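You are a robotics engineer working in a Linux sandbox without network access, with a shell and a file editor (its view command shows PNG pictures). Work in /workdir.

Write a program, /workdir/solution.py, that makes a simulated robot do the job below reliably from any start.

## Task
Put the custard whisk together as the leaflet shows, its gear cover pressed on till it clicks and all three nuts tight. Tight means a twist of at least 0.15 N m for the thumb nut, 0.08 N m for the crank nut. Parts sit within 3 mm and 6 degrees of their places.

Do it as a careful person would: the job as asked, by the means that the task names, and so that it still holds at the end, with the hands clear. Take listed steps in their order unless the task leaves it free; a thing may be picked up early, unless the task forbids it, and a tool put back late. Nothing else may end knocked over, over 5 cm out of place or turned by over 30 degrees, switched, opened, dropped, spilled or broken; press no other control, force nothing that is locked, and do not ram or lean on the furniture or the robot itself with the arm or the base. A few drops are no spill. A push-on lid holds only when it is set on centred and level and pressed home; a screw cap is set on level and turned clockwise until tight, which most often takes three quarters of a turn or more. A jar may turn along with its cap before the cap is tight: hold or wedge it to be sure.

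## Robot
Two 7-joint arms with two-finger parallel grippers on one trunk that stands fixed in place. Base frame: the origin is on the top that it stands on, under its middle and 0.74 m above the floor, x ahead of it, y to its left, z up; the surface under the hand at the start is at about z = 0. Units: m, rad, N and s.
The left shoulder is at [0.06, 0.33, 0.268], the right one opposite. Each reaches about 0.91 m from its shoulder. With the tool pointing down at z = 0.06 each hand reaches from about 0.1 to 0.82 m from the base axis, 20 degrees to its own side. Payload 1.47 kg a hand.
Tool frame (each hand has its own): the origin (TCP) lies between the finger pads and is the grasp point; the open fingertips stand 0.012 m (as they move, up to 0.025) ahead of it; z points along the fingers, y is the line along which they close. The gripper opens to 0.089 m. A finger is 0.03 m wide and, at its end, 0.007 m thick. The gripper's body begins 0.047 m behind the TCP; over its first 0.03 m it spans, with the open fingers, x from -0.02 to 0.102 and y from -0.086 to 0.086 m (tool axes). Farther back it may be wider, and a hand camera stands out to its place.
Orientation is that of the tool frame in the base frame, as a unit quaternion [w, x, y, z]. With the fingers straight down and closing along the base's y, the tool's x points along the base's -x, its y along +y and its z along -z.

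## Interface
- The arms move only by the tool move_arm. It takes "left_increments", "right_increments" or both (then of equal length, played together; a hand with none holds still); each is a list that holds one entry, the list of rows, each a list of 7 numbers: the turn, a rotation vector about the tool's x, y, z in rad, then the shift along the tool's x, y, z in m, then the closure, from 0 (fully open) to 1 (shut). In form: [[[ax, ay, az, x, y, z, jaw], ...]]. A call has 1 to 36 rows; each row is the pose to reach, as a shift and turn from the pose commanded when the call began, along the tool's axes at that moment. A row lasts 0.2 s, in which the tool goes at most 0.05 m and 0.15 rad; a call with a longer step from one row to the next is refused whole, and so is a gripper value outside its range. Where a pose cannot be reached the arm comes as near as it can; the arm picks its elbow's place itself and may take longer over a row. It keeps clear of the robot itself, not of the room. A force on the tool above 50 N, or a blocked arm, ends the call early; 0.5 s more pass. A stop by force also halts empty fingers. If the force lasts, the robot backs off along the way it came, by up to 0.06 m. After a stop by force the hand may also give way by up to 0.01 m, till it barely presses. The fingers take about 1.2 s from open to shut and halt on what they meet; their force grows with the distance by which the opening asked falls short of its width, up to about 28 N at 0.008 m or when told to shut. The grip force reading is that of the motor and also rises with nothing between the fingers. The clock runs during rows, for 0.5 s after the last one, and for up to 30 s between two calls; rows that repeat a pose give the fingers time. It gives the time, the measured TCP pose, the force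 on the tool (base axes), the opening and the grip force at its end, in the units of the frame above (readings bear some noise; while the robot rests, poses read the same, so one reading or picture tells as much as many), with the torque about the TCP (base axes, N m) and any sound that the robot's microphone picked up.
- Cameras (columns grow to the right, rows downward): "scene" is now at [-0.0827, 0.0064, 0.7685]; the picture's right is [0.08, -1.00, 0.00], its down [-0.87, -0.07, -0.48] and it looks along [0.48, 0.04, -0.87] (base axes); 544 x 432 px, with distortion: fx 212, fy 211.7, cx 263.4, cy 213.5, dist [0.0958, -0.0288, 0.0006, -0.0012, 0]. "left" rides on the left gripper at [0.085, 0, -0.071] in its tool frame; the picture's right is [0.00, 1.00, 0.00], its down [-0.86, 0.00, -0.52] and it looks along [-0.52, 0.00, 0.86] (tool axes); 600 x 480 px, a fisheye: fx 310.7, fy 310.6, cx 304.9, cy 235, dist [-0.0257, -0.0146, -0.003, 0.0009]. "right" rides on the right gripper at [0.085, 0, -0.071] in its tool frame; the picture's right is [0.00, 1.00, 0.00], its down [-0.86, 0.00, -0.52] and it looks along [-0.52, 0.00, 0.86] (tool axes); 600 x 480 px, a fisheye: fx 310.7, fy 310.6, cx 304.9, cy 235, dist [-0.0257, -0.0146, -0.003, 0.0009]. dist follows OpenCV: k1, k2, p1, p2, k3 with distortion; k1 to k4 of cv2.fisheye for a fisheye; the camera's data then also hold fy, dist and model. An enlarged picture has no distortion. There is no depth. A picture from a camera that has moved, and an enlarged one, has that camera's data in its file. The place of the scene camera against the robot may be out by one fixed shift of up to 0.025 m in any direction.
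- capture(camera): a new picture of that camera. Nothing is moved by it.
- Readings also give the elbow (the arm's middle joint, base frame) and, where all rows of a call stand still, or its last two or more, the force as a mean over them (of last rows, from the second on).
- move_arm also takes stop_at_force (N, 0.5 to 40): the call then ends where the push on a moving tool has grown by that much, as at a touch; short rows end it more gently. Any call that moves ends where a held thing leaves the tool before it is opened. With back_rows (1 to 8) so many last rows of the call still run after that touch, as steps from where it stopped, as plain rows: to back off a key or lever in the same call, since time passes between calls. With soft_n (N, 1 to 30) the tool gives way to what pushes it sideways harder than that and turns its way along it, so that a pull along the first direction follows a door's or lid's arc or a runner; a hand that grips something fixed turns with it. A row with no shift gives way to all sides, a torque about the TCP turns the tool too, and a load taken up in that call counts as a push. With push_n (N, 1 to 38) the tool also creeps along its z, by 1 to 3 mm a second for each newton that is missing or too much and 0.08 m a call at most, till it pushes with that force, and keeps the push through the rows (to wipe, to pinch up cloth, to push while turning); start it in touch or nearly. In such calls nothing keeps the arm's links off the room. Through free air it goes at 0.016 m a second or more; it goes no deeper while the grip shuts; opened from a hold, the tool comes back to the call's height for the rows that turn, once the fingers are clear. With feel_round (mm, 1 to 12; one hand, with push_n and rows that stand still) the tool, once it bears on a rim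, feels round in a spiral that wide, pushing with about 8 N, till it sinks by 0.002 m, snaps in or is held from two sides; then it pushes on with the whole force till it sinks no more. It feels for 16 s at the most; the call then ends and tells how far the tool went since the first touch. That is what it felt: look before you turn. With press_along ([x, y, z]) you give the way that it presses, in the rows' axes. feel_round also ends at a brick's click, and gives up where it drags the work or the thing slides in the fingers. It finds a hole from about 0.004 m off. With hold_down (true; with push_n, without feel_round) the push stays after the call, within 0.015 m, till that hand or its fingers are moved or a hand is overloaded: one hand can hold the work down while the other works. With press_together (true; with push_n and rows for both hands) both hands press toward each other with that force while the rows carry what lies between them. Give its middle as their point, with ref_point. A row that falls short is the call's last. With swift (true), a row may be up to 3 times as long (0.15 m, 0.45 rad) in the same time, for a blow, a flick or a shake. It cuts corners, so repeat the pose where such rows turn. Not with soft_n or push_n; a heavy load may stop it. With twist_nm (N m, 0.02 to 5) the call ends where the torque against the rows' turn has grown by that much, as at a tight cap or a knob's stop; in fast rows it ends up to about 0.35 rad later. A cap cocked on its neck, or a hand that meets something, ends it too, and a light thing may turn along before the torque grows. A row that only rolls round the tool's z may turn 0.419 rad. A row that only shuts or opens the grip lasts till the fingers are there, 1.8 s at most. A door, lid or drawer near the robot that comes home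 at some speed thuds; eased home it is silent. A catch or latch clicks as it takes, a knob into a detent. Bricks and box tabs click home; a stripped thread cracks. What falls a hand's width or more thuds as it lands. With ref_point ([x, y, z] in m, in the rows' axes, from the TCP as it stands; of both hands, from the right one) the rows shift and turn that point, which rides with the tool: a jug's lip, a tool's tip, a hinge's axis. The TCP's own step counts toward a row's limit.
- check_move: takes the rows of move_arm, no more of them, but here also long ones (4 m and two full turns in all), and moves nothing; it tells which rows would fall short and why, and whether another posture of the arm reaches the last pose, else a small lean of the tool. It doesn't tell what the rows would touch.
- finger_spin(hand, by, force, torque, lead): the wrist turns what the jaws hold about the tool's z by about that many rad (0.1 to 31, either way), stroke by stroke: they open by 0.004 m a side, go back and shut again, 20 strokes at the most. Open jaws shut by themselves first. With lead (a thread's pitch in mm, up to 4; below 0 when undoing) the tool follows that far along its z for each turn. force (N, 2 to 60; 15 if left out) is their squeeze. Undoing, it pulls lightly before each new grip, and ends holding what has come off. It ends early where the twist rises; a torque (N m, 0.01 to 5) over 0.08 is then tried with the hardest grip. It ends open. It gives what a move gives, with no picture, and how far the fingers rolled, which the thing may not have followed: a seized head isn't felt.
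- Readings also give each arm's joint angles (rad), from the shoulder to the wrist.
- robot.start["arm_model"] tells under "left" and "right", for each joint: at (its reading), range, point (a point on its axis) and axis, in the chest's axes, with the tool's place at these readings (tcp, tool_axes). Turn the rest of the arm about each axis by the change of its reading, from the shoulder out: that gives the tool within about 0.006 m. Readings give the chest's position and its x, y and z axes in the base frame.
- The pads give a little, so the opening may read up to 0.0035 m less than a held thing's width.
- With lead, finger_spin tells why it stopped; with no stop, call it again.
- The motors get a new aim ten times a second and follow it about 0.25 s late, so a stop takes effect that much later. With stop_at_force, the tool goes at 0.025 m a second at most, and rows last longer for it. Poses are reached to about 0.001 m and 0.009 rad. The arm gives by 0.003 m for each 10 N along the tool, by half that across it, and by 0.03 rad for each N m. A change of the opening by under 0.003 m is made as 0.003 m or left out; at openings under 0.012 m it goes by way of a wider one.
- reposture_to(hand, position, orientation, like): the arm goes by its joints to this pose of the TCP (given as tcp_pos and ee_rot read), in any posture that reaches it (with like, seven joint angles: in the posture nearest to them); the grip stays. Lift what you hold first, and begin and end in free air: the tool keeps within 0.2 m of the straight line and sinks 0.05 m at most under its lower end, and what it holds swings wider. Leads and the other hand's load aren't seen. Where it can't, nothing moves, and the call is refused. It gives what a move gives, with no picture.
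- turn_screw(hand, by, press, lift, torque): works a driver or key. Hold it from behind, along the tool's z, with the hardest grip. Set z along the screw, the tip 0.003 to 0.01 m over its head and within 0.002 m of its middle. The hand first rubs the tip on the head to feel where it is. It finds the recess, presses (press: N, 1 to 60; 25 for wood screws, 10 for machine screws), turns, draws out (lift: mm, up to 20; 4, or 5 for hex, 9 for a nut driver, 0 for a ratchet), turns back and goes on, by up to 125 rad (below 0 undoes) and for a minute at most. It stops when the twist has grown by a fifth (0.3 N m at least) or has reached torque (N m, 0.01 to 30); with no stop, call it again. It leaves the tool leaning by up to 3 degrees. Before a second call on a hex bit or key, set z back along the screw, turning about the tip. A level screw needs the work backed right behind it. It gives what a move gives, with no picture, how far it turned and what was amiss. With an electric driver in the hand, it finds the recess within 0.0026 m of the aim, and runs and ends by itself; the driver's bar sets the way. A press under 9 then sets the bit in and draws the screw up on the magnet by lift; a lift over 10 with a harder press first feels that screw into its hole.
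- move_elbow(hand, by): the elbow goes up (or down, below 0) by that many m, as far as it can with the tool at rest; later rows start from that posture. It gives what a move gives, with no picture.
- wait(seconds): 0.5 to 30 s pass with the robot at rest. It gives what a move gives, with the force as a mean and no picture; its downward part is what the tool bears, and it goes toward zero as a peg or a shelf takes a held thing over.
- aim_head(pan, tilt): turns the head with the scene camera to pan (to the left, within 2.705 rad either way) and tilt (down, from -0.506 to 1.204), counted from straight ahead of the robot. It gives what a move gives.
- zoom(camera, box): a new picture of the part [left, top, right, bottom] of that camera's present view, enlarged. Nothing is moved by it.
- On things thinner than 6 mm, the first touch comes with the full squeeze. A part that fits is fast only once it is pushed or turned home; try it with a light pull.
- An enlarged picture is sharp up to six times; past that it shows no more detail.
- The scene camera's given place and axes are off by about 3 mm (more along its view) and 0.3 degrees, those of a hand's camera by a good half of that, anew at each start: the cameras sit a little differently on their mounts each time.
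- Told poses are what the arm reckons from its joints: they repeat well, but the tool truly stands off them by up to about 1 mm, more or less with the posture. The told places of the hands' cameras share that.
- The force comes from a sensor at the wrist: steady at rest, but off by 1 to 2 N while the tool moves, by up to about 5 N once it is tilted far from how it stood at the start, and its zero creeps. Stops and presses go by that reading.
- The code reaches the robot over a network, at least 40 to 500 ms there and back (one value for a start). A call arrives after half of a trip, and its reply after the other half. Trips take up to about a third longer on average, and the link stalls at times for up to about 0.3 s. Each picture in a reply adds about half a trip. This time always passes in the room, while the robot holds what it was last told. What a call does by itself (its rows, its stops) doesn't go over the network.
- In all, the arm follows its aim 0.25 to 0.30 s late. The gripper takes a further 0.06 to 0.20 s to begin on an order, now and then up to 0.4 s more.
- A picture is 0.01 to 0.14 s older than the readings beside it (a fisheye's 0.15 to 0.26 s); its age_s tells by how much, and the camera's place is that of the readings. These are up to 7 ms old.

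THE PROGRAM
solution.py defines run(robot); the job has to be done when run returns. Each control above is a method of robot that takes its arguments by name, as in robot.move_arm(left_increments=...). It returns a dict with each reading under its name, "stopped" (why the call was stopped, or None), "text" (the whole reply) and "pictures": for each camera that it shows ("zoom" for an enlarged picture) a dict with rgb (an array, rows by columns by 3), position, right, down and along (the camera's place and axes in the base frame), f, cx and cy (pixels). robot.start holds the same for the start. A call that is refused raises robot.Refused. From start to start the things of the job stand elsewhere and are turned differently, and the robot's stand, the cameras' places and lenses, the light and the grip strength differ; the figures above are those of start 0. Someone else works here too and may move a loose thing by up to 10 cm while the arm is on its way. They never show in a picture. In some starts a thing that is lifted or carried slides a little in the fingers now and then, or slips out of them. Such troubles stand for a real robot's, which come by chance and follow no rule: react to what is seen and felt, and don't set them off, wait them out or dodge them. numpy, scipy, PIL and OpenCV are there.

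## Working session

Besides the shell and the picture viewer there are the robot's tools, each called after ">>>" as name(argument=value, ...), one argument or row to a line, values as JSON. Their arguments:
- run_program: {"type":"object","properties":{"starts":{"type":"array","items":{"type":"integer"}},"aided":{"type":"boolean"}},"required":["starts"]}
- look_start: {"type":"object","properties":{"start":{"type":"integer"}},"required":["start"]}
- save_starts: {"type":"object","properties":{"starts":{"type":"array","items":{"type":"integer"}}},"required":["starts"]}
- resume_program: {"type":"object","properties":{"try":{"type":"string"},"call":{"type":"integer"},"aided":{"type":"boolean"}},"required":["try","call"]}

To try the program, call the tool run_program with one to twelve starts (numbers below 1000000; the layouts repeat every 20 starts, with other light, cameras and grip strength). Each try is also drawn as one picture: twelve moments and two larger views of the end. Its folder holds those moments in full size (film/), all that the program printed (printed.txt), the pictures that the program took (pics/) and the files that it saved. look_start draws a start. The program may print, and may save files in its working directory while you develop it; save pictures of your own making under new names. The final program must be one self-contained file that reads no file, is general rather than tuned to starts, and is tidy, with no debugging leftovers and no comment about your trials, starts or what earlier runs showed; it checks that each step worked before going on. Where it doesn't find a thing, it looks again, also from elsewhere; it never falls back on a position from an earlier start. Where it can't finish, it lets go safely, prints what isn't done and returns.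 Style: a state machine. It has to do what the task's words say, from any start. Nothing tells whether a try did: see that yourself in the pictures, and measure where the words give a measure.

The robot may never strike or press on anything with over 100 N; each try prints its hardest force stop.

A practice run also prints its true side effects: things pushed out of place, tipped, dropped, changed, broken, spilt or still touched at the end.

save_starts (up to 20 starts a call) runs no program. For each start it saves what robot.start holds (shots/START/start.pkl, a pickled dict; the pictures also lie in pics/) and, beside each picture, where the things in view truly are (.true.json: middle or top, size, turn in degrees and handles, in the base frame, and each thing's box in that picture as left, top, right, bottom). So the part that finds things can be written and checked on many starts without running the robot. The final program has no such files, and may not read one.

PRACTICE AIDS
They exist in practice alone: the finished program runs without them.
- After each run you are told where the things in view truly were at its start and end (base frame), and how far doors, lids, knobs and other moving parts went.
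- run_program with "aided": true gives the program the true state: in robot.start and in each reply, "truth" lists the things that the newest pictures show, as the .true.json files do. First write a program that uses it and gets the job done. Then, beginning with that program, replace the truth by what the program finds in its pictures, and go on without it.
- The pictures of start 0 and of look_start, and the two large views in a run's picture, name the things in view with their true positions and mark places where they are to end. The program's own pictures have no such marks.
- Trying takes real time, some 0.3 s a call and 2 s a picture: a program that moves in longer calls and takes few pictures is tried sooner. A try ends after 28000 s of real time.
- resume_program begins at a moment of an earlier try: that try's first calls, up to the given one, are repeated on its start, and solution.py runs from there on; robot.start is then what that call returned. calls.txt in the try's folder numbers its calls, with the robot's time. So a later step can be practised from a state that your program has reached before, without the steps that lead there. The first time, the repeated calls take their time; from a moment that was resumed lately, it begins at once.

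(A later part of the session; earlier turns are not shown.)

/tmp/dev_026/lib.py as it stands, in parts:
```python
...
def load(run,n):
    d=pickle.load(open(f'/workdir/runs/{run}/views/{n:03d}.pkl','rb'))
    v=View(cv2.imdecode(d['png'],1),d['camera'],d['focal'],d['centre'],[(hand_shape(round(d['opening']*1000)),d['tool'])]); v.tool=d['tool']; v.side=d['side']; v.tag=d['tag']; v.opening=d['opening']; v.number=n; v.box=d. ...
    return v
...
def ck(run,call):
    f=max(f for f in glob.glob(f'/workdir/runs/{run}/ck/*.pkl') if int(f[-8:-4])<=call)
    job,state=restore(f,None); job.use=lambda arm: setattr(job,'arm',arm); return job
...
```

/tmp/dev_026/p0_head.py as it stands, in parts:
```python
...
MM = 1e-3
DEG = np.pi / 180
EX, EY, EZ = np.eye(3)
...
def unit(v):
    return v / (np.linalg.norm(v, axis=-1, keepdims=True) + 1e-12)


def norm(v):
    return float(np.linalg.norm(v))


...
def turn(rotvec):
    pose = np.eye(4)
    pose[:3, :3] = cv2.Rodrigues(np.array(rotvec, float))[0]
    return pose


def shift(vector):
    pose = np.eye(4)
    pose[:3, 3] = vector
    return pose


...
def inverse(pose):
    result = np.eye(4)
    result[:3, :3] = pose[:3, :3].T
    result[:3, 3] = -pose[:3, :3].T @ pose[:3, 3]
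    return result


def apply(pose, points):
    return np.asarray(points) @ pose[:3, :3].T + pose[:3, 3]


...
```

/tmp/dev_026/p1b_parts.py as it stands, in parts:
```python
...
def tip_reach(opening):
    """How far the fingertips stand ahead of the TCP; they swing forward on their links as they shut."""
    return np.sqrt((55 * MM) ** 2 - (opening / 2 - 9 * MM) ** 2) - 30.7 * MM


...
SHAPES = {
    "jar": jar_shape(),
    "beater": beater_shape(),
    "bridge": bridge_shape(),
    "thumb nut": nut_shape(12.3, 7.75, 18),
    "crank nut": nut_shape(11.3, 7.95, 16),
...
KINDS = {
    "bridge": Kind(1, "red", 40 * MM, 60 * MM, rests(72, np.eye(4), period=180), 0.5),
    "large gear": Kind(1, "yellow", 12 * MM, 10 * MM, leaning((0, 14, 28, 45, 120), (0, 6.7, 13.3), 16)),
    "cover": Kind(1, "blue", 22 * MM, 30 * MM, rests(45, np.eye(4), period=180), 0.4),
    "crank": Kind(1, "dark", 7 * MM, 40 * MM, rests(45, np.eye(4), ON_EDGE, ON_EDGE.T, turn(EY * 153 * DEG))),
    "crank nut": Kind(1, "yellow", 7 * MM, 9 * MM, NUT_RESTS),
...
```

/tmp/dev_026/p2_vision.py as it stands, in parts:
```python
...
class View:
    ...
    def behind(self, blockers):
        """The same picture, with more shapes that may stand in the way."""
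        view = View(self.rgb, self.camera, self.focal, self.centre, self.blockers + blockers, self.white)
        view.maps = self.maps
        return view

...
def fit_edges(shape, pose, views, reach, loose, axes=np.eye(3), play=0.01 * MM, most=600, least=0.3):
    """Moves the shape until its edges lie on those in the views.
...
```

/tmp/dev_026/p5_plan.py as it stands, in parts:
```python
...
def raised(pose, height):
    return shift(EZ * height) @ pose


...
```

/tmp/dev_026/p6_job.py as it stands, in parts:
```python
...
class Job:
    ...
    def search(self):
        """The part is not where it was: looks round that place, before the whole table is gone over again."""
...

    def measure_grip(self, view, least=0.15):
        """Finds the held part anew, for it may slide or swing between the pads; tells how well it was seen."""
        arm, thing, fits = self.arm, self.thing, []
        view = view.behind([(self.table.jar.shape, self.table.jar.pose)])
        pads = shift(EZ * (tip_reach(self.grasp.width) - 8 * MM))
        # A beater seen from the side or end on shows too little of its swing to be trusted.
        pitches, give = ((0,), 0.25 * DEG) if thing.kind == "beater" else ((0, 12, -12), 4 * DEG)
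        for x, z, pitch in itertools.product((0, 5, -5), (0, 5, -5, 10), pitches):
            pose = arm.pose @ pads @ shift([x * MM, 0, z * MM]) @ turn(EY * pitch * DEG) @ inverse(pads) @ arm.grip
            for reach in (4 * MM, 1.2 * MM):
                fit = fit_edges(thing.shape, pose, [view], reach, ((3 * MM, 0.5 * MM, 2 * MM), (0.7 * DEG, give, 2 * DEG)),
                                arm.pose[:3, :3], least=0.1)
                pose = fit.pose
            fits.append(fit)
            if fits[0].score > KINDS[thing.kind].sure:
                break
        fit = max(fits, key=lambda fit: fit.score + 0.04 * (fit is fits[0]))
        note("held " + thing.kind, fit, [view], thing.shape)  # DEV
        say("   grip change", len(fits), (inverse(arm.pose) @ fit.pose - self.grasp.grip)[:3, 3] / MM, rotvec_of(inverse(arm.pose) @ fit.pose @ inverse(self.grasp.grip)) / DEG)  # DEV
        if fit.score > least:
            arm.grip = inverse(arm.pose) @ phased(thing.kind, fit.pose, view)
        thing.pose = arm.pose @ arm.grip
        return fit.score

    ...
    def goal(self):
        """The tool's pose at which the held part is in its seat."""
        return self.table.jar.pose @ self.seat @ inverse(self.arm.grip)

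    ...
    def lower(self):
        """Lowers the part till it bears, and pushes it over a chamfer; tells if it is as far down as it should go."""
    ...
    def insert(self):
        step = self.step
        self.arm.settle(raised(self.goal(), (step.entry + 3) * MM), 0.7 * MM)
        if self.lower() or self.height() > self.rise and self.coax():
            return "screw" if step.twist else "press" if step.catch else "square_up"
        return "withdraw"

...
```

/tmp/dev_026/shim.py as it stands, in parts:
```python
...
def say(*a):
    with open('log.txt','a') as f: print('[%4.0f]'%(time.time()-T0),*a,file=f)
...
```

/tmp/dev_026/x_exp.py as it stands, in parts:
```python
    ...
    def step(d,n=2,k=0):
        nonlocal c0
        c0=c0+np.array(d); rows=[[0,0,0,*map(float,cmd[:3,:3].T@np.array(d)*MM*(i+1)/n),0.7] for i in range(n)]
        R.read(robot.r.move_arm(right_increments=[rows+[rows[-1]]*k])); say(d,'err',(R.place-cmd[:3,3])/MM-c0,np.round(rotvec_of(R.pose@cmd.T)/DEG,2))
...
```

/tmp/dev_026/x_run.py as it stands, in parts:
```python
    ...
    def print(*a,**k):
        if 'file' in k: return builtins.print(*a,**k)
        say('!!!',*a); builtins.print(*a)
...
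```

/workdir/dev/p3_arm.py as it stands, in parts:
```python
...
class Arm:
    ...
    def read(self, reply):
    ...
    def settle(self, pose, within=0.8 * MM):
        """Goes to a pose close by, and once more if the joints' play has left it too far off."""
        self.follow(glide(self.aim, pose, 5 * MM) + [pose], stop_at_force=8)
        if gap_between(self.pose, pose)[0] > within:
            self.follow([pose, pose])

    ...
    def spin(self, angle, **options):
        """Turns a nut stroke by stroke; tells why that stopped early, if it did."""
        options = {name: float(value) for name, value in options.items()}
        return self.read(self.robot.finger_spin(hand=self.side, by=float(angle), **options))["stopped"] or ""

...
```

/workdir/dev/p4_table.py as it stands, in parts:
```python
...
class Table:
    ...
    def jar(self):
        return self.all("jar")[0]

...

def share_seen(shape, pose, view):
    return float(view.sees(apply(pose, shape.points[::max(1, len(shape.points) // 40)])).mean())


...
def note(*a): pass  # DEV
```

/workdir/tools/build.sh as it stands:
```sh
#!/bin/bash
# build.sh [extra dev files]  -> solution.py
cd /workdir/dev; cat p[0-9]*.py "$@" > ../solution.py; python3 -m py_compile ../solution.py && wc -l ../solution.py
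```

```bash
cd /workdir; cat > /tmp/mkheld.py <<'E'
exec(open('/workdir/dev/lib.py').read())
import re
D=[]
for f in sorted(glob.glob('/workdir/runs/02[0156]_start*/log.txt')):
    run=f.split('/')[-2]; L=open(f).read().split('\n'); cur=None; last=None
    for l in L:
        m=re.search(r'== carry beater call (\d+)',l)
        if m and cur is None: cur=dict(run=run,call=int(m.group(1)),pics=[],truth=None)
        if cur is None: continue
        m=re.search(r'zoom (\d+)',l)
        if m: last=int(m.group(1))
        if 'held beater' in l: cur['pics'].append(last)
        m=re.search(r'== square_up beater call (\d+)',l)
        if m:
            j=ck(run,int(m.group(1))); cur['truth']=(j.arm.pose,j.table.jar.pose@j.seat)
        if re.search('== (check|put_down|search)',l):
            j=ck(run,cur['call']); cur.update(grip=j.grasp.grip,width=j.grasp.width,jar=j.table.jar.pose,white=j.arm.white); D.append(cur); cur=None
pickle.dump(D,open('/tmp/held.pkl','wb')); print(len(D))
E
OMP_NUM_THREADS=1 python3 /tmp/mkheld.py
cat > /tmp/theld.py <<'E'
exec(open('/workdir/dev/lib.py').read())
cv2.setNumThreads(1)
D=pickle.load(open('/tmp/held.pkl','rb')); S=SHAPES['beater']; V=sys.argv[1]
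def old(tool,grip,nom,view,width):
    pads=shift(EZ*(tip_reach(width)-8*MM)); fits=[]
    for x,z in itertools.product((0,5,-5),(0,5,-5,10)):
        pose=tool@shift([x*MM,0,z*MM])@grip
        for reach in (4*MM,1.2*MM):
            fit=fit_edges(S,pose,[view],reach,((3*MM,.5*MM,2*MM),(.7*DEG,.25*DEG,2*DEG)),tool[:3,:3],least=.1); pose=fit.pose
        fits.append(fit)
        if fits[0].score>KINDS['beater'].sure: break
    return max(fits,key=lambda f:f.score+0.04*(f is fits[0]))
def new(tool,grip,nom,view,width,loose,pen,starts):
    fits=[]; axes=(tool@turn(EY*np.arctan2(nom[0,2],nom[2,2])))[:3,:3]
    def merit(f): return f.score-pen*norm(apply(inverse(tool)@f.pose,S.middle)-apply(nom,S.middle))
    for x,z in starts:
        pose=shift(axes@[x*MM,0,z*MM])@tool@nom
        for reach in (4*MM,1.2*MM):
            fit=fit_edges(S,pose,[view],reach,loose,axes,least=.1); pose=fit.pose
        fits.append(fit)
        if merit(fits[0])>KINDS['beater'].sure: break
    return max(fits,key=merit)
ST=list(itertools.product((0,5,-5),(0,5,-5)))
F={'old':old,'nom':None,
 'a':lambda *a:new(*a,((2.5*MM,.5*MM,.8*MM),(1.2*DEG,.25*DEG,8*DEG)),10,ST),
 'b':lambda *a:new(*a,((1.5*MM,.5*MM,.5*MM),(1.2*DEG,.25*DEG,8*DEG)),15,ST),
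 'c':lambda *a:new(*a,((1.5*MM,.5*MM,.5*MM),(1.2*DEG,1*DEG,8*DEG)),15,ST),
 'd':lambda *a:new(*a,((1.5*MM,.5*MM,.3*MM),(.7*DEG,.25*DEG,4*DEG)),15,ST)}[V]
E=[]
for d in D:
    grip=d['grip']; row=[]; clar=0
    for k,n in enumerate(d['pics'][:3]):
        v=load(d['run'],n); v.white=d['white']; tool=v.tool; v=v.behind([(SHAPES['jar'],d['jar'])])
        if F:
            f=F(tool,grip,d['grip'],v,d['width'])
            if f.score>(0.15 if k==0 else 0.7*clar): grip=inverse(tool)@f.pose
            if k==0: clar=f.score
            row.append('%.2f'%f.score)
    T,seat=d['truth'] if d['truth'] else (tool,tool@d['grip'])
    e=((T@grip)[:3,3]-seat[:3,3])/MM; e=np.array([e@unit(np.cross(T[:3,1],EZ)),e@T[:3,1],e[2]])
    p=np.arctan2(-d['grip'][0,2],-d['grip'][2,2])/DEG
    print(d['run'],d['call'],'p%.0f'%p,'T' if d['truth'] else 'NOMINAL',np.round(e,1),*row,flush=True)
    if d['truth']: E.append(np.r_[p,e])
E=np.array(E)
for name,m in (('top',abs(E[:,0])<30),('side',E[:,0]>30),('end',E[:,0]<-30)): print('SUM',V,name,m.sum(),'mean',E[m,1:].mean(0),'sd',E[m,1:].std(0),'max',abs(E[m,1:]).max(0))
E
for v in nom old; do OMP_NUM_THREADS=1 python3 /tmp/theld.py $v > /tmp/h_$v.txt & done; wait;  for v in a b; do OMP_NUM_THREADS=1 python3 /tmp/theld.py $v > /tmp/h_$v.txt & done; wait; grep -h SUM /tmp/h_*.txt; grep NOMINAL /tmp/h_{old,a,b}.txt
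```

```text
67
SUM a top 26 mean [-0.28 -0.09 -0.61] sd [0.46 0.44 0.59] max [1.39 1.03 1.53]
SUM a side 16 mean [ 0.42 -0.1  -0.27] sd [1.22 0.35 0.45] max [3.59 0.81 0.97]
SUM a end 21 mean [0.22 0.06 0.58] sd [0.8  0.42 1.4 ] max [1.86 0.99 6.03]
SUM b top 26 mean [-0.28 -0.09 -0.62] sd [0.42 0.45 0.59] max [1.32 1.02 1.53]
SUM b side 16 mean [-0.22 -0.06 -0.32] sd [0.97 0.33 0.45] max [2.76 0.71 1.  ]
SUM b end 21 mean [-0.06  0.04  0.08] sd [1.01 0.44 0.69] max [3.31 1.   1.73]
SUM nom top 26 mean [-0.05 -0.1  -0.62] sd [0.5  0.45 0.64] max [1.16 0.98 1.5 ]
SUM nom side 16 mean [-1.    0.09 -0.21] sd [1.43 0.64 1.29] max [4.4  2.35 4.51]
SUM nom end 21 mean [ 0.29 -0.05 -0.28] sd [1.34 0.48 0.88] max [3.79 1.45 2.13]
SUM old top 26 mean [-0.3  -0.09 -0.59] sd [0.45 0.45 0.61] max [1.41 1.03 1.55]
SUM old side 16 mean [ 0.8  -0.11 -0.19] sd [2.15 0.3  0.64] max [8.41 0.78 1.76]
SUM old end 21 mean [0.09 0.17 1.13] sd [0.35 0.45 0.97] max [0.71 1.06 3.18]
/tmp/h_old.txt:021_start67 63 p-60 NOMINAL [3.7 1.8 9. ] 0.33 0.40 0.38
/tmp/h_old.txt:025_start68 57 p-60 NOMINAL [ 2.7 -0.7  8.8] 0.28 0.47 0.42
/tmp/h_old.txt:026_start69 60 p70 NOMINAL [15.2 -0.5  1.7] 0.33 0.23 0.12
/tmp/h_old.txt:026_start69 99 p-60 NOMINAL [ 7.2 -1.7 13. ] 0.32 0.33 0.35
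/tmp/h_a.txt:021_start67 63 p-60 NOMINAL [-1.5  1.9 -4.3] 0.39 0.37 0.38
/tmp/h_a.txt:025_start68 57 p-60 NOMINAL [ 1.6 -0.5  0.3] 0.27 0.37 0.34
/tmp/h_a.txt:026_start69 60 p70 NOMINAL [3.3 0.5 1.3] 0.28 0.18 0.13
/tmp/h_a.txt:026_start69 99 p-60 NOMINAL [-2.9  0.  -1.3] 0.33 0.49 0.35
/tmp/h_b.txt:021_start67 63 p-60 NOMINAL [2.8 1.8 0.4] 0.40 0.40 0.33
/tmp/h_b.txt:025_start68 57 p-60 NOMINAL [ 2.2 -0.7  5.3] 0.31 0.33 0.41
/tmp/h_b.txt:026_start69 60 p70 NOMINAL [2.1 0.6 0.9] 0.27 0.17 0.13
/tmp/h_b.txt:026_start69 99 p-60 NOMINAL [-0.9 -1.1 -4.4] 0.30 0.35 0.30
```

```bash
cd /workdir; python3 - <<'E'
s=open('/tmp/theld.py').read()
s=s.replace(" 'd':"," 'e':lambda *a:new(*a,((2*MM,.5*MM,.2*MM),(1.2*DEG,.25*DEG,8*DEG)),25,ST),\n 'f':lambda *a:new(*a,((1*MM,.5*MM,.2*MM),(.7*DEG,.25*DEG,8*DEG)),20,ST),\n 'd':")
open('/tmp/theld.py','w').write(s)
E
for v in c d; do OMP_NUM_THREADS=1 python3 /tmp/theld.py $v > /tmp/h_$v.txt & done; wait;  for v in e f; do OMP_NUM_THREADS=1 python3 /tmp/theld.py $v > /tmp/h_$v.txt & done; wait; grep -h SUM /tmp/h_[cdef].txt; grep NOMINAL /tmp/h_[cdef].txt
```

```text
SUM c top 26 mean [-0.26 -0.1  -0.62] sd [0.46 0.45 0.59] max [1.27 1.04 1.52]
SUM c side 16 mean [ 0.18 -0.05 -0.38] sd [1.07 0.35 0.38] max [1.83 0.82 1.15]
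SUM c end 21 mean [0.65 0.15 0.09] sd [1.21 0.69 1.01] max [3.93 2.08 3.26]
SUM d top 26 mean [-0.31 -0.09 -0.62] sd [0.4  0.45 0.59] max [1.17 1.03 1.52]
SUM d side 16 mean [ 0.15 -0.06 -0.43] sd [1.45 0.32 0.34] max [4.79 0.82 1.11]
SUM d end 21 mean [0.08 0.05 0.13] sd [0.76 0.42 1.38] max [1.68 1.02 5.18]
SUM e top 26 mean [-0.32 -0.09 -0.62] sd [0.4  0.45 0.61] max [1.11 1.04 1.51]
SUM e side 16 mean [ 0.   -0.02 -0.48] sd [0.8  0.37 0.36] max [1.46 0.83 1.38]
SUM e end 21 mean [0.07 0.04 0.03] sd [0.76 0.43 1.4 ] max [1.63 1.03 5.06]
SUM f top 26 mean [-0.31 -0.09 -0.62] sd [0.4  0.45 0.61] max [1.1  1.04 1.51]
SUM f side 16 mean [-0.33 -0.1  -0.49] sd [0.88 0.34 0.33] max [2.26 0.68 1.34]
SUM f end 21 mean [0.13 0.05 0.03] sd [0.78 0.43 1.4 ] max [1.64 1.02 5.1 ]
/tmp/h_c.txt:021_start67 63 p-60 NOMINAL [-3.2 -0.1  4.1] 0.38 0.37 0.56
/tmp/h_c.txt:025_start68 57 p-60 NOMINAL [ 2.2 -0.7  5.3] 0.29 0.38 0.43
/tmp/h_c.txt:026_start69 60 p70 NOMINAL [2.3 0.6 0.9] 0.27 0.17 0.16
/tmp/h_c.txt:026_start69 99 p-60 NOMINAL [-2.6  0.1  0.5] 0.31 0.53 0.56
/tmp/h_d.txt:021_start67 63 p-60 NOMINAL [3.3 1.8 5.2] 0.38 0.34 0.37
/tmp/h_d.txt:025_start68 57 p-60 NOMINAL [ 2.2 -0.7  5.1] 0.31 0.38 0.45
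/tmp/h_d.txt:026_start69 60 p70 NOMINAL [1.6 0.7 0.6] 0.25 0.16 0.13
/tmp/h_d.txt:026_start69 99 p-60 NOMINAL [-1.1  1.6 -0.2] 0.29 0.35 0.31
/tmp/h_e.txt:021_start67 63 p-60 NOMINAL [2.7 1.8 0.1] 0.39 0.34 0.32
/tmp/h_e.txt:025_start68 57 p-60 NOMINAL [ 2.2 -0.7  5.1] 0.27 0.34 0.46
/tmp/h_e.txt:026_start69 60 p70 NOMINAL [1.1 0.8 0.3] 0.24 0.15 0.13
/tmp/h_e.txt:026_start69 99 p-60 NOMINAL [-3.3 -0.7 -5. ] 0.30 0.26 0.35
/tmp/h_f.txt:021_start67 63 p-60 NOMINAL [2.7 1.8 0.1] 0.37 0.43 0.30
/tmp/h_f.txt:025_start68 57 p-60 NOMINAL [ 2.2 -0.7  5.1] 0.28 0.34 0.44
/tmp/h_f.txt:026_start69 60 p70 NOMINAL [0.8 0.6 0.2] 0.23 0.15 0.13
/tmp/h_f.txt:026_start69 99 p-60 NOMINAL [0.4 1.9 0. ] 0.29 0.36 0.28
```

```bash
cd /workdir; python3 - <<'E'
s=open('/tmp/theld.py').read()
s=s.replace("ST=list(",'''def new2(tool,grip,nom,view,width,loose,pen,starts):
    fits=[]; axes=(tool@turn(EY*np.arctan2(nom[0,2],nom[2,2])))[:3,:3]; pads=shift(EZ*(tip_reach(width)-8*MM))
    def merit(f): return f.score-pen*norm(apply(inverse(tool)@f.pose,S.middle)-apply(nom,S.middle))
    for x,z,p in starts:
        pose=shift(axes@[x*MM,0,z*MM])@tool@pads@turn(EY*p*DEG)@inverse(pads)@nom
        for reach in (4*MM,1.2*MM):
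            fit=fit_edges(S,pose,[view],reach,loose,axes,least=.1); pose=fit.pose
        fits.append(fit)
        if merit(fits[0])>0.5: break
    return max(fits,key=merit)
STAR=[(0,0,0),(0,0,2),(0,0,-2),(0,0,4),(0,0,-4),(4,0,0),(-4,0,0),(0,5,0),(0,-5,0)]
ST=list(''')
s=s.replace(" 'd':"," 'g':lambda *a:new2(*a,((2*MM,.5*MM,.2*MM),(1.2*DEG,.25*DEG,8*DEG)),25,STAR),\n 'h':lambda *a:new2(*a,((1*MM,.5*MM,.5*MM),(1*DEG,.5*DEG,8*DEG)),25,STAR),\n 'd':")
open('/tmp/theld.py','w').write(s)
E
time (for v in g h; do OMP_NUM_THREADS=1 python3 /tmp/theld.py $v > /tmp/h_$v.txt & done; wait); grep -h SUM /tmp/h_[gh].txt; grep NOMINAL /tmp/h_[gh].txt; for v in g h nom; do echo $v; python3 - $v <<'E'
import re,sys
for l in open('/tmp/h_%s.txt'%sys.argv[1]):
    m=re.search(r' T \[(.*?)\]',l)
    if m and max(abs(float(v)) for v in m.group(1).split())>2: print(l.strip())
E
done
```

```text
SUM g top 26 mean [-0.3  -0.09 -0.62] sd [0.41 0.45 0.6 ] max [1.11 1.04 1.51]
SUM g side 16 mean [ 0.3  -0.16 -0.4 ] sd [1.75 0.31 0.38] max [4.56 0.81 1.36]
SUM g end 21 mean [-0.02  0.09 -0.21] sd [0.64 0.45 0.84] max [1.63 1.12 2.  ]
SUM h top 26 mean [-0.26 -0.09 -0.61] sd [0.52 0.44 0.61] max [1.34 1.02 1.66]
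SUM h side 16 mean [ 0.34 -0.02 -0.41] sd [1.63 0.33 0.42] max [3.49 0.87 1.48]
SUM h end 21 mean [0.17 0.11 0.27] sd [0.85 0.64 0.95] max [2.7  2.08 3.18]
/tmp/h_g.txt:021_start67 63 p-60 NOMINAL [-3.7 -0.1  0.1] 0.54 0.50 0.57
/tmp/h_g.txt:025_start68 57 p-60 NOMINAL [ 2.2 -0.7  5.1] 0.43 0.45 0.46
/tmp/h_g.txt:026_start69 60 p70 NOMINAL [1.1 0.8 0.3] 0.24 0.15 0.13
/tmp/h_g.txt:026_start69 99 p-60 NOMINAL [-2.6  0.1  0.3] 0.44 0.53 0.56
/tmp/h_h.txt:021_start67 63 p-60 NOMINAL [-3.6 -0.1  1.1] 0.58 0.55 0.63
/tmp/h_h.txt:025_start68 57 p-60 NOMINAL [-4.2  1.2  0.3] 0.42 0.52 0.37
/tmp/h_h.txt:026_start69 60 p70 NOMINAL [1.6 0.7 0.8] 0.27 0.17 0.14
/tmp/h_h.txt:026_start69 99 p-60 NOMINAL [-2.6  0.1  0.4] 0.45 0.52 0.55
g
020_start54 73 p70 T [-4.6  0.4 -0.3] 0.43 0.35
021_start49 73 p60 T [ 2.4 -0.2 -0.8] 0.46 0.29
021_start56 39 p60 T [ 2.1 -0.2  0.1] 0.45 0.45
021_start58 61 p40 T [ 2.9 -0.1 -1.4] 0.50 0.46
h
020_start53 78 p60 T [-3.5  0.9 -0.9] 0.36 0.36 0.29
020_start54 73 p70 T [2.3 0.4 0.2] 0.46 0.36
021_start49 73 p60 T [ 2.4 -0.2 -0.8] 0.46 0.30
021_start58 61 p40 T [ 2.9 -0.1 -1.5] 0.51 0.46
021_start67 40 p-70 T [ 2.7 -0.3 -0.4] 0.49 0.45
025_start87 66 p-60 T [0.4 0.7 3.2] 0.50 0.54
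026_start66 66 p-70 T [-1.   2.1  0.6] 0.46 0.43 0.38
nom
020_start53 78 p60 T [-2.6  2.4  0.1]
021_start59 202 p50 T [-1.4 -0.5  4.5]
021_start73 222 p-60 T [ 1.   1.  -2.1]
025_start65 88 p50 T [-4.4 -0.1 -0.5]
025_start79 115 p-70 T [-3.6 -0.5  0.1]
026_start64 82 p-50 T [ 3.8 -0.1  1.4]
026_start94 59 p60 T [-3.2 -0.3 -0.8]
real	3m42.830s
user	6m46.242s
sys	0m5.577s
```

```bash
cd /workdir; python3 - <<'E'
s=open('/tmp/theld.py').read()
i=s.index('def new2'); s=s[:i]+s[i:].replace("norm(apply(inverse(tool)@f.pose,S.middle)-apply(nom,S.middle))","norm((inverse(tool)@f.pose-nom)[:3,3])",1)
s=s.replace(" 'd':"," 'i':lambda *a:new2(*a,((2*MM,.5*MM,.2*MM),(1.2*DEG,.25*DEG,8*DEG)),25,STAR),\n 'j':lambda *a:new2(*a,((2*MM,.5*MM,.2*MM),(1.2*DEG,.25*DEG,8*DEG)),32,STAR[:3]+STAR[5:]),\n 'd':")
open('/tmp/theld.py','w').write(s)
E
time (for v in i j; do OMP_NUM_THREADS=1 python3 /tmp/theld.py $v > /tmp/h_$v.txt & done; wait); grep -h SUM /tmp/h_[ij].txt; grep NOMINAL /tmp/h_[ij].txt; for v in i j; do echo $v; python3 - $v <<'E'
import re,sys
for l in open('/tmp/h_%s.txt'%sys.argv[1]):
    m=re.search(r' T \[(.*?)\]',l)
    if m and max(abs(float(v)) for v in m.group(1).split())>2: print(l.strip())
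E
done
```

```text
SUM i top 26 mean [-0.27 -0.09 -0.6 ] sd [0.44 0.45 0.6 ] max [1.11 1.04 1.51]
SUM i side 16 mean [-0.3  -0.22 -0.47] sd [0.92 0.36 0.38] max [2.69 0.85 1.45]
SUM i end 21 mean [-0.05  0.01 -0.21] sd [0.6  0.41 0.84] max [1.63 1.03 2.  ]
SUM j top 26 mean [-0.3  -0.09 -0.61] sd [0.48 0.45 0.6 ] max [1.16 1.04 1.51]
SUM j side 16 mean [-0.34 -0.12 -0.5 ] sd [0.89 0.39 0.35] max [2.69 0.74 1.45]
SUM j end 21 mean [-0.05  0.01 -0.21] sd [0.6  0.41 0.84] max [1.63 1.03 2.  ]
/tmp/h_i.txt:021_start67 63 p-60 NOMINAL [-3.7 -0.1  0.1] 0.54 0.50 0.57
/tmp/h_i.txt:025_start68 57 p-60 NOMINAL [ 2.2 -0.7  5.1] 0.43 0.45 0.46
/tmp/h_i.txt:026_start69 60 p70 NOMINAL [1.1 0.8 0.3] 0.24 0.15 0.13
/tmp/h_i.txt:026_start69 99 p-60 NOMINAL [-2.6  0.1  0.3] 0.44 0.53 0.56
/tmp/h_j.txt:021_start67 63 p-60 NOMINAL [-3.7 -0.1  0.1] 0.54 0.50 0.57
/tmp/h_j.txt:025_start68 57 p-60 NOMINAL [ 2.2 -0.7  5.1] 0.43 0.45 0.46
/tmp/h_j.txt:026_start69 60 p70 NOMINAL [1.1 0.8 0.3] 0.24 0.15 0.13
/tmp/h_j.txt:026_start69 99 p-60 NOMINAL [-2.6  0.1  0.3] 0.44 0.53 0.56
i
026_start94 59 p60 T [-2.7 -0.2 -0.7] 0.43 0.30
j
026_start94 59 p60 T [-2.7 -0.2 -0.7] 0.43 0.30
real	3m59.367s
user	6m51.089s
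sys	0m5.611s
```

```bash
cd /workdir; python3 - <<'E'
p='dev/p6_job.py'; s=open(p).read()
old=s[s.index('    def measure_grip(self, view, least=0.15):'):s.index('        note("held " + thing.kind')]
new='''    def measure_grip(self, view, least=0.15):
        """Finds the held part anew, for it may slide or swing between the pads; tells how well it was seen."""
        arm, thing = self.arm, self.thing
        view = view.behind([(self.table.jar.shape, self.table.jar.pose)])
        fit = held_fit(thing.kind, arm.pose, self.grasp.grip if thing.kind == "beater" else arm.grip, self.grasp.width, view)
'''
s=s.replace(old,new).replace('say("   grip change", len(fits), ','say("   grip change", 0, ')
old='''        self.arm.settle(raised(self.goal(), (step.entry + 3) * MM), 0.7 * MM)
        if self.lower()'''
new='''        with suppress(Trouble):  # an early touch is for lower to judge
            self.arm.settle(raised(self.goal(), (step.entry + 3) * MM), 0.7 * MM)
        if self.lower()'''
assert old in s; s=s.replace(old,new)
open(p,'w').write(s)
p='dev/p4_table.py'; s=open(p).read()
new='''def held_fit(kind, tool, grip, width, view):
    """A held part's fit, tried from places to which it may have slid (mm), swung or rolled (degrees) from a grip.

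    A beater shows little of its place along the line of sight, so it must fit much better to count as moved."""
    if kind == "beater":
        moves = [np.zeros(4), *np.diag([4, 5, 2, 25]), *np.diag([-4, -5, -2, -25])]
        loose, doubt, enough = ((2 * MM, 0.5 * MM, 0.2 * MM), (1.2 * DEG, 0.25 * DEG, 8 * DEG)), 30, 0.5
    else:
        moves = itertools.product((0, 5, -5), (0, 5, -5, 10), (0, 12, -12), (0,))
        loose, doubt, enough = ((3 * MM, 0.5 * MM, 2 * MM), (0.7 * DEG, 4 * DEG, 2 * DEG)), 4, KINDS[kind].sure
    lean = np.arctan2(grip[0, 2], grip[2, 2]) if kind == "beater" else 0.0
    pads, found = tool @ shift(EZ * (tip_reach(width) - 8 * MM)) @ turn(EY * lean), []
    for x, z, pitch, roll in moves:
        pose = pads @ shift([x * MM, 0, z * MM]) @ turn(EY * pitch * DEG) @ inverse(pads) @ tool @ grip @ spin(roll * DEG)
        for reach in (4 * MM, 1.2 * MM):
            fit = fit_edges(SHAPES[kind], pose, [view], reach, loose, pads[:3, :3], least=0.1)
            pose = fit.pose
        found.append((fit.score - doubt * norm((pose - tool @ grip)[:3, 3]), fit))
        if found[0][0] > enough:
            break
    return max(found, key=lambda item: item[0])[1]


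def share_seen('''
s=s.replace('def share_seen(',new); open(p,'w').write(s)
s=open('/tmp/theld.py').read()
s=s.replace(" 'd':"," 'k':lambda tool,grip,nom,view,width:held_fit('beater',tool,nom,width,view),\n 'd':")
s=s.replace("for d in D:","for d in D[int(sys.argv[2])::2] if len(sys.argv)>2 else D:")
open('/tmp/theld.py','w').write(s)
E
time (for v in 0 1; do OMP_NUM_THREADS=1 python3 /tmp/theld.py k $v > /tmp/h_k$v.txt & done; wait); grep -h SUM /tmp/h_k?.txt; grep NOMINAL /tmp/h_k?.txt; grep -v -E 'zoom|whisk' runs/026_start93/log.txt | cut -c1-260 | grep -B12 -A6 -E 'no clear way|did not get' | head -90
```

```text
SUM k top 18 mean [-0.22 -0.15 -0.63] sd [0.47 0.43 0.6 ] max [1.11 0.89 1.51]
SUM k side 6 mean [-0.69 -0.12 -0.36] sd [1.03 0.2  0.3 ] max [2.69 0.48 0.75]
SUM k end 9 mean [-0.03  0.1  -0.49] sd [0.41 0.47 0.77] max [0.68 1.03 2.  ]
SUM k top 8 mean [-0.48  0.04 -0.55] sd [0.44 0.48 0.59] max [1.16 1.04 1.33]
SUM k side 10 mean [-0.3  -0.11 -0.57] sd [0.88 0.51 0.36] max [1.84 0.96 1.45]
SUM k end 12 mean [-0.06 -0.05  0.  ] sd [0.71 0.34 0.83] max [1.63 0.72 1.78]
/tmp/h_k0.txt:026_start69 99 p-60 NOMINAL [-2.6  0.1  0.3] 0.44 0.53 0.56
/tmp/h_k1.txt:021_start67 63 p-60 NOMINAL [-3.7 -0.1  0.1] 0.54 0.50 0.57
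/tmp/h_k1.txt:025_start68 57 p-60 NOMINAL [ 2.2 -0.7  5.1] 0.43 0.37 0.46
/tmp/h_k1.txt:026_start69 60 p70 NOMINAL [-0.   1.2 -0.1] 0.24 0.19 0.13
[ 983] #154 L 7  dt1.6 [303.8 -50.9 181.8] F [ 0.5 -0.1 -0.3] M [ 0.    0.09 -0.01] op33.5 q7 0.07 
[ 983] == check thumb nut call 154
[ 986]    seated thumb nut [0.35] [304.8 -52.9  93.9] t0.5 y91.3
[ 986]    sits [-0.5 -1.3  1.9] t0.7 y0.1
[ 986] == choose thumb nut call 155
[ 986] == look thumb nut call 155
[ 992] #157 L 17  dt3.1 [179.  210.7  83.2] F [ 0.3 -0.2  0.2] M [ 0.01  0.02 -0.02] op88.8 q7 0.24 
[ 998]    look thumb nut [0.46] [130.  210.5   1.2] t1.1 y59.5
[ 998] == plan thumb nut call 158
[1017] #160 L 19  dt3.1 [329.7 598.8 300.8] F [ 0.2 -0.2 -0.5] M [ 0.    0.03 -0.02] op88.8 q7 -2.04 
[1017] plan right fitting True cost 0.70 open 43  pitch -0 [123.3 207.9  29.9] t180.0 y158.3
[1017] == approach thumb nut call 160
[1020] !!! thumb nut: the right arm has no clear way
[1020] == plan thumb nut call 160
[1027] plan right fitting True cost 0.70 open 43  pitch -0 [123.3 207.9  29.9] t180.0 y-21.7
[1027] == approach thumb nut call 160
[1029] !!! thumb nut: the right arm has no clear way
[1029] == plan thumb nut call 160
[1034] plan right fitting True cost 1.15 open 37  pitch -0 [123.4 213.3  29.9] t180.0 y-156.7
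[1034] == approach thumb nut call 160
[1050] #161 check right hand would fall short: row 20 (row 20: the arm would meet the other arm; short by 0.005 m and 0.017 rad; another posture of the arm reaches the last pose)
[1057] #163 R 20  dt5.5 [370.8   4.1 196.5] F [-0.2 -0.1  0. ] M [ 0.01 -0.03  0.  ] op36.8 q7 0.52 
[1060] #164 R 13  dt3.2 [128.2 211.5 149. ] F [-0.1  0.8  0.3] M [-0.12 -0.03  0.03] op36.8 q7 1.90 ['right hand out of reach, approached as far as the arm can: row 9 (row 9: the arm would meet the other arm; short by 0.005 m and 0.017 rad)']
[1060] !!! thumb nut: the right arm did not get where it was sent (None)
[1060] == recover thumb nut call 164
[1061] #165 wait {'seconds': 1} []
[1064] #166 R 7 {'stop_at_force': 20} dt2.7 [128.5 210.9 189.5] F [0.2 0.3 0.1] M [-0.05  0.02  0.  ] op36.8 q7 1.89 
[1064] == choose thumb nut call 166
[1064] == look thumb nut call 166
[1068] #168 R 7  dt2.0 [138.1 196.2 100.9] F [0.1 0.3 0.2] M [-0.05  0.01  0.01] op88.4 q7 2.35 
real	1m57.135s
user	3m42.133s
sys	0m2.848s
```

```bash
cd /workdir && ls && ls dev tools && wc -l dev/p*.py solution.py && cat tools/final.sh tools/dev.sh
```

```text
__pycache__
dev
pics
runs
shots
solution.py
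start0
tools
v
dev:
exp_arm.py
lib.py
models_fit.py
p0_head.py
p1_shape.py
p1b_parts.py
p2_vision.py
p3_arm.py
p4_table.py
p5_plan.py
p6_job.py
shim.py
x_exp.py
x_run.py
x_survey.py

tools:
build.sh
dev.sh
final.sh
gs.py
lay.py
lg.py
mont.py
rect.py
sf.py
showlog.py
sv.py
svs.py
tdrop.py
tfind.py
tfuzz.py
tlook.py
tplan.py
   127 dev/p0_head.py
   123 dev/p1_shape.py
   173 dev/p1b_parts.py
   236 dev/p2_vision.py
   233 dev/p3_arm.py
   336 dev/p4_table.py
   407 dev/p5_plan.py
   664 dev/p6_job.py
  2382 solution.py
  4681 total
#!/bin/bash
cd /workdir; cat dev/p[0-9]*.py | grep -v '# DEV$' > ${1:-solution.py}; python3 -m py_compile ${1:-solution.py} && wc -l ${1:-solution.py}; grep -n -E 'say\(|note\(|TAG|SPIN_BY|traceback' ${1:-solution.py}
#!/bin/bash
# dev.sh 'python options'  -> dev build of solution.py
cd /workdir; tools/build.sh shim.py x_run.py >/dev/null; python3 - "$1" <<'F'
import sys; s=open('solution.py').read(); open('solution.py','w').write(s.replace('#OPTIONS',sys.argv[1]))
F
python3 -m py_compile solution.py; wc -l solution.py
```

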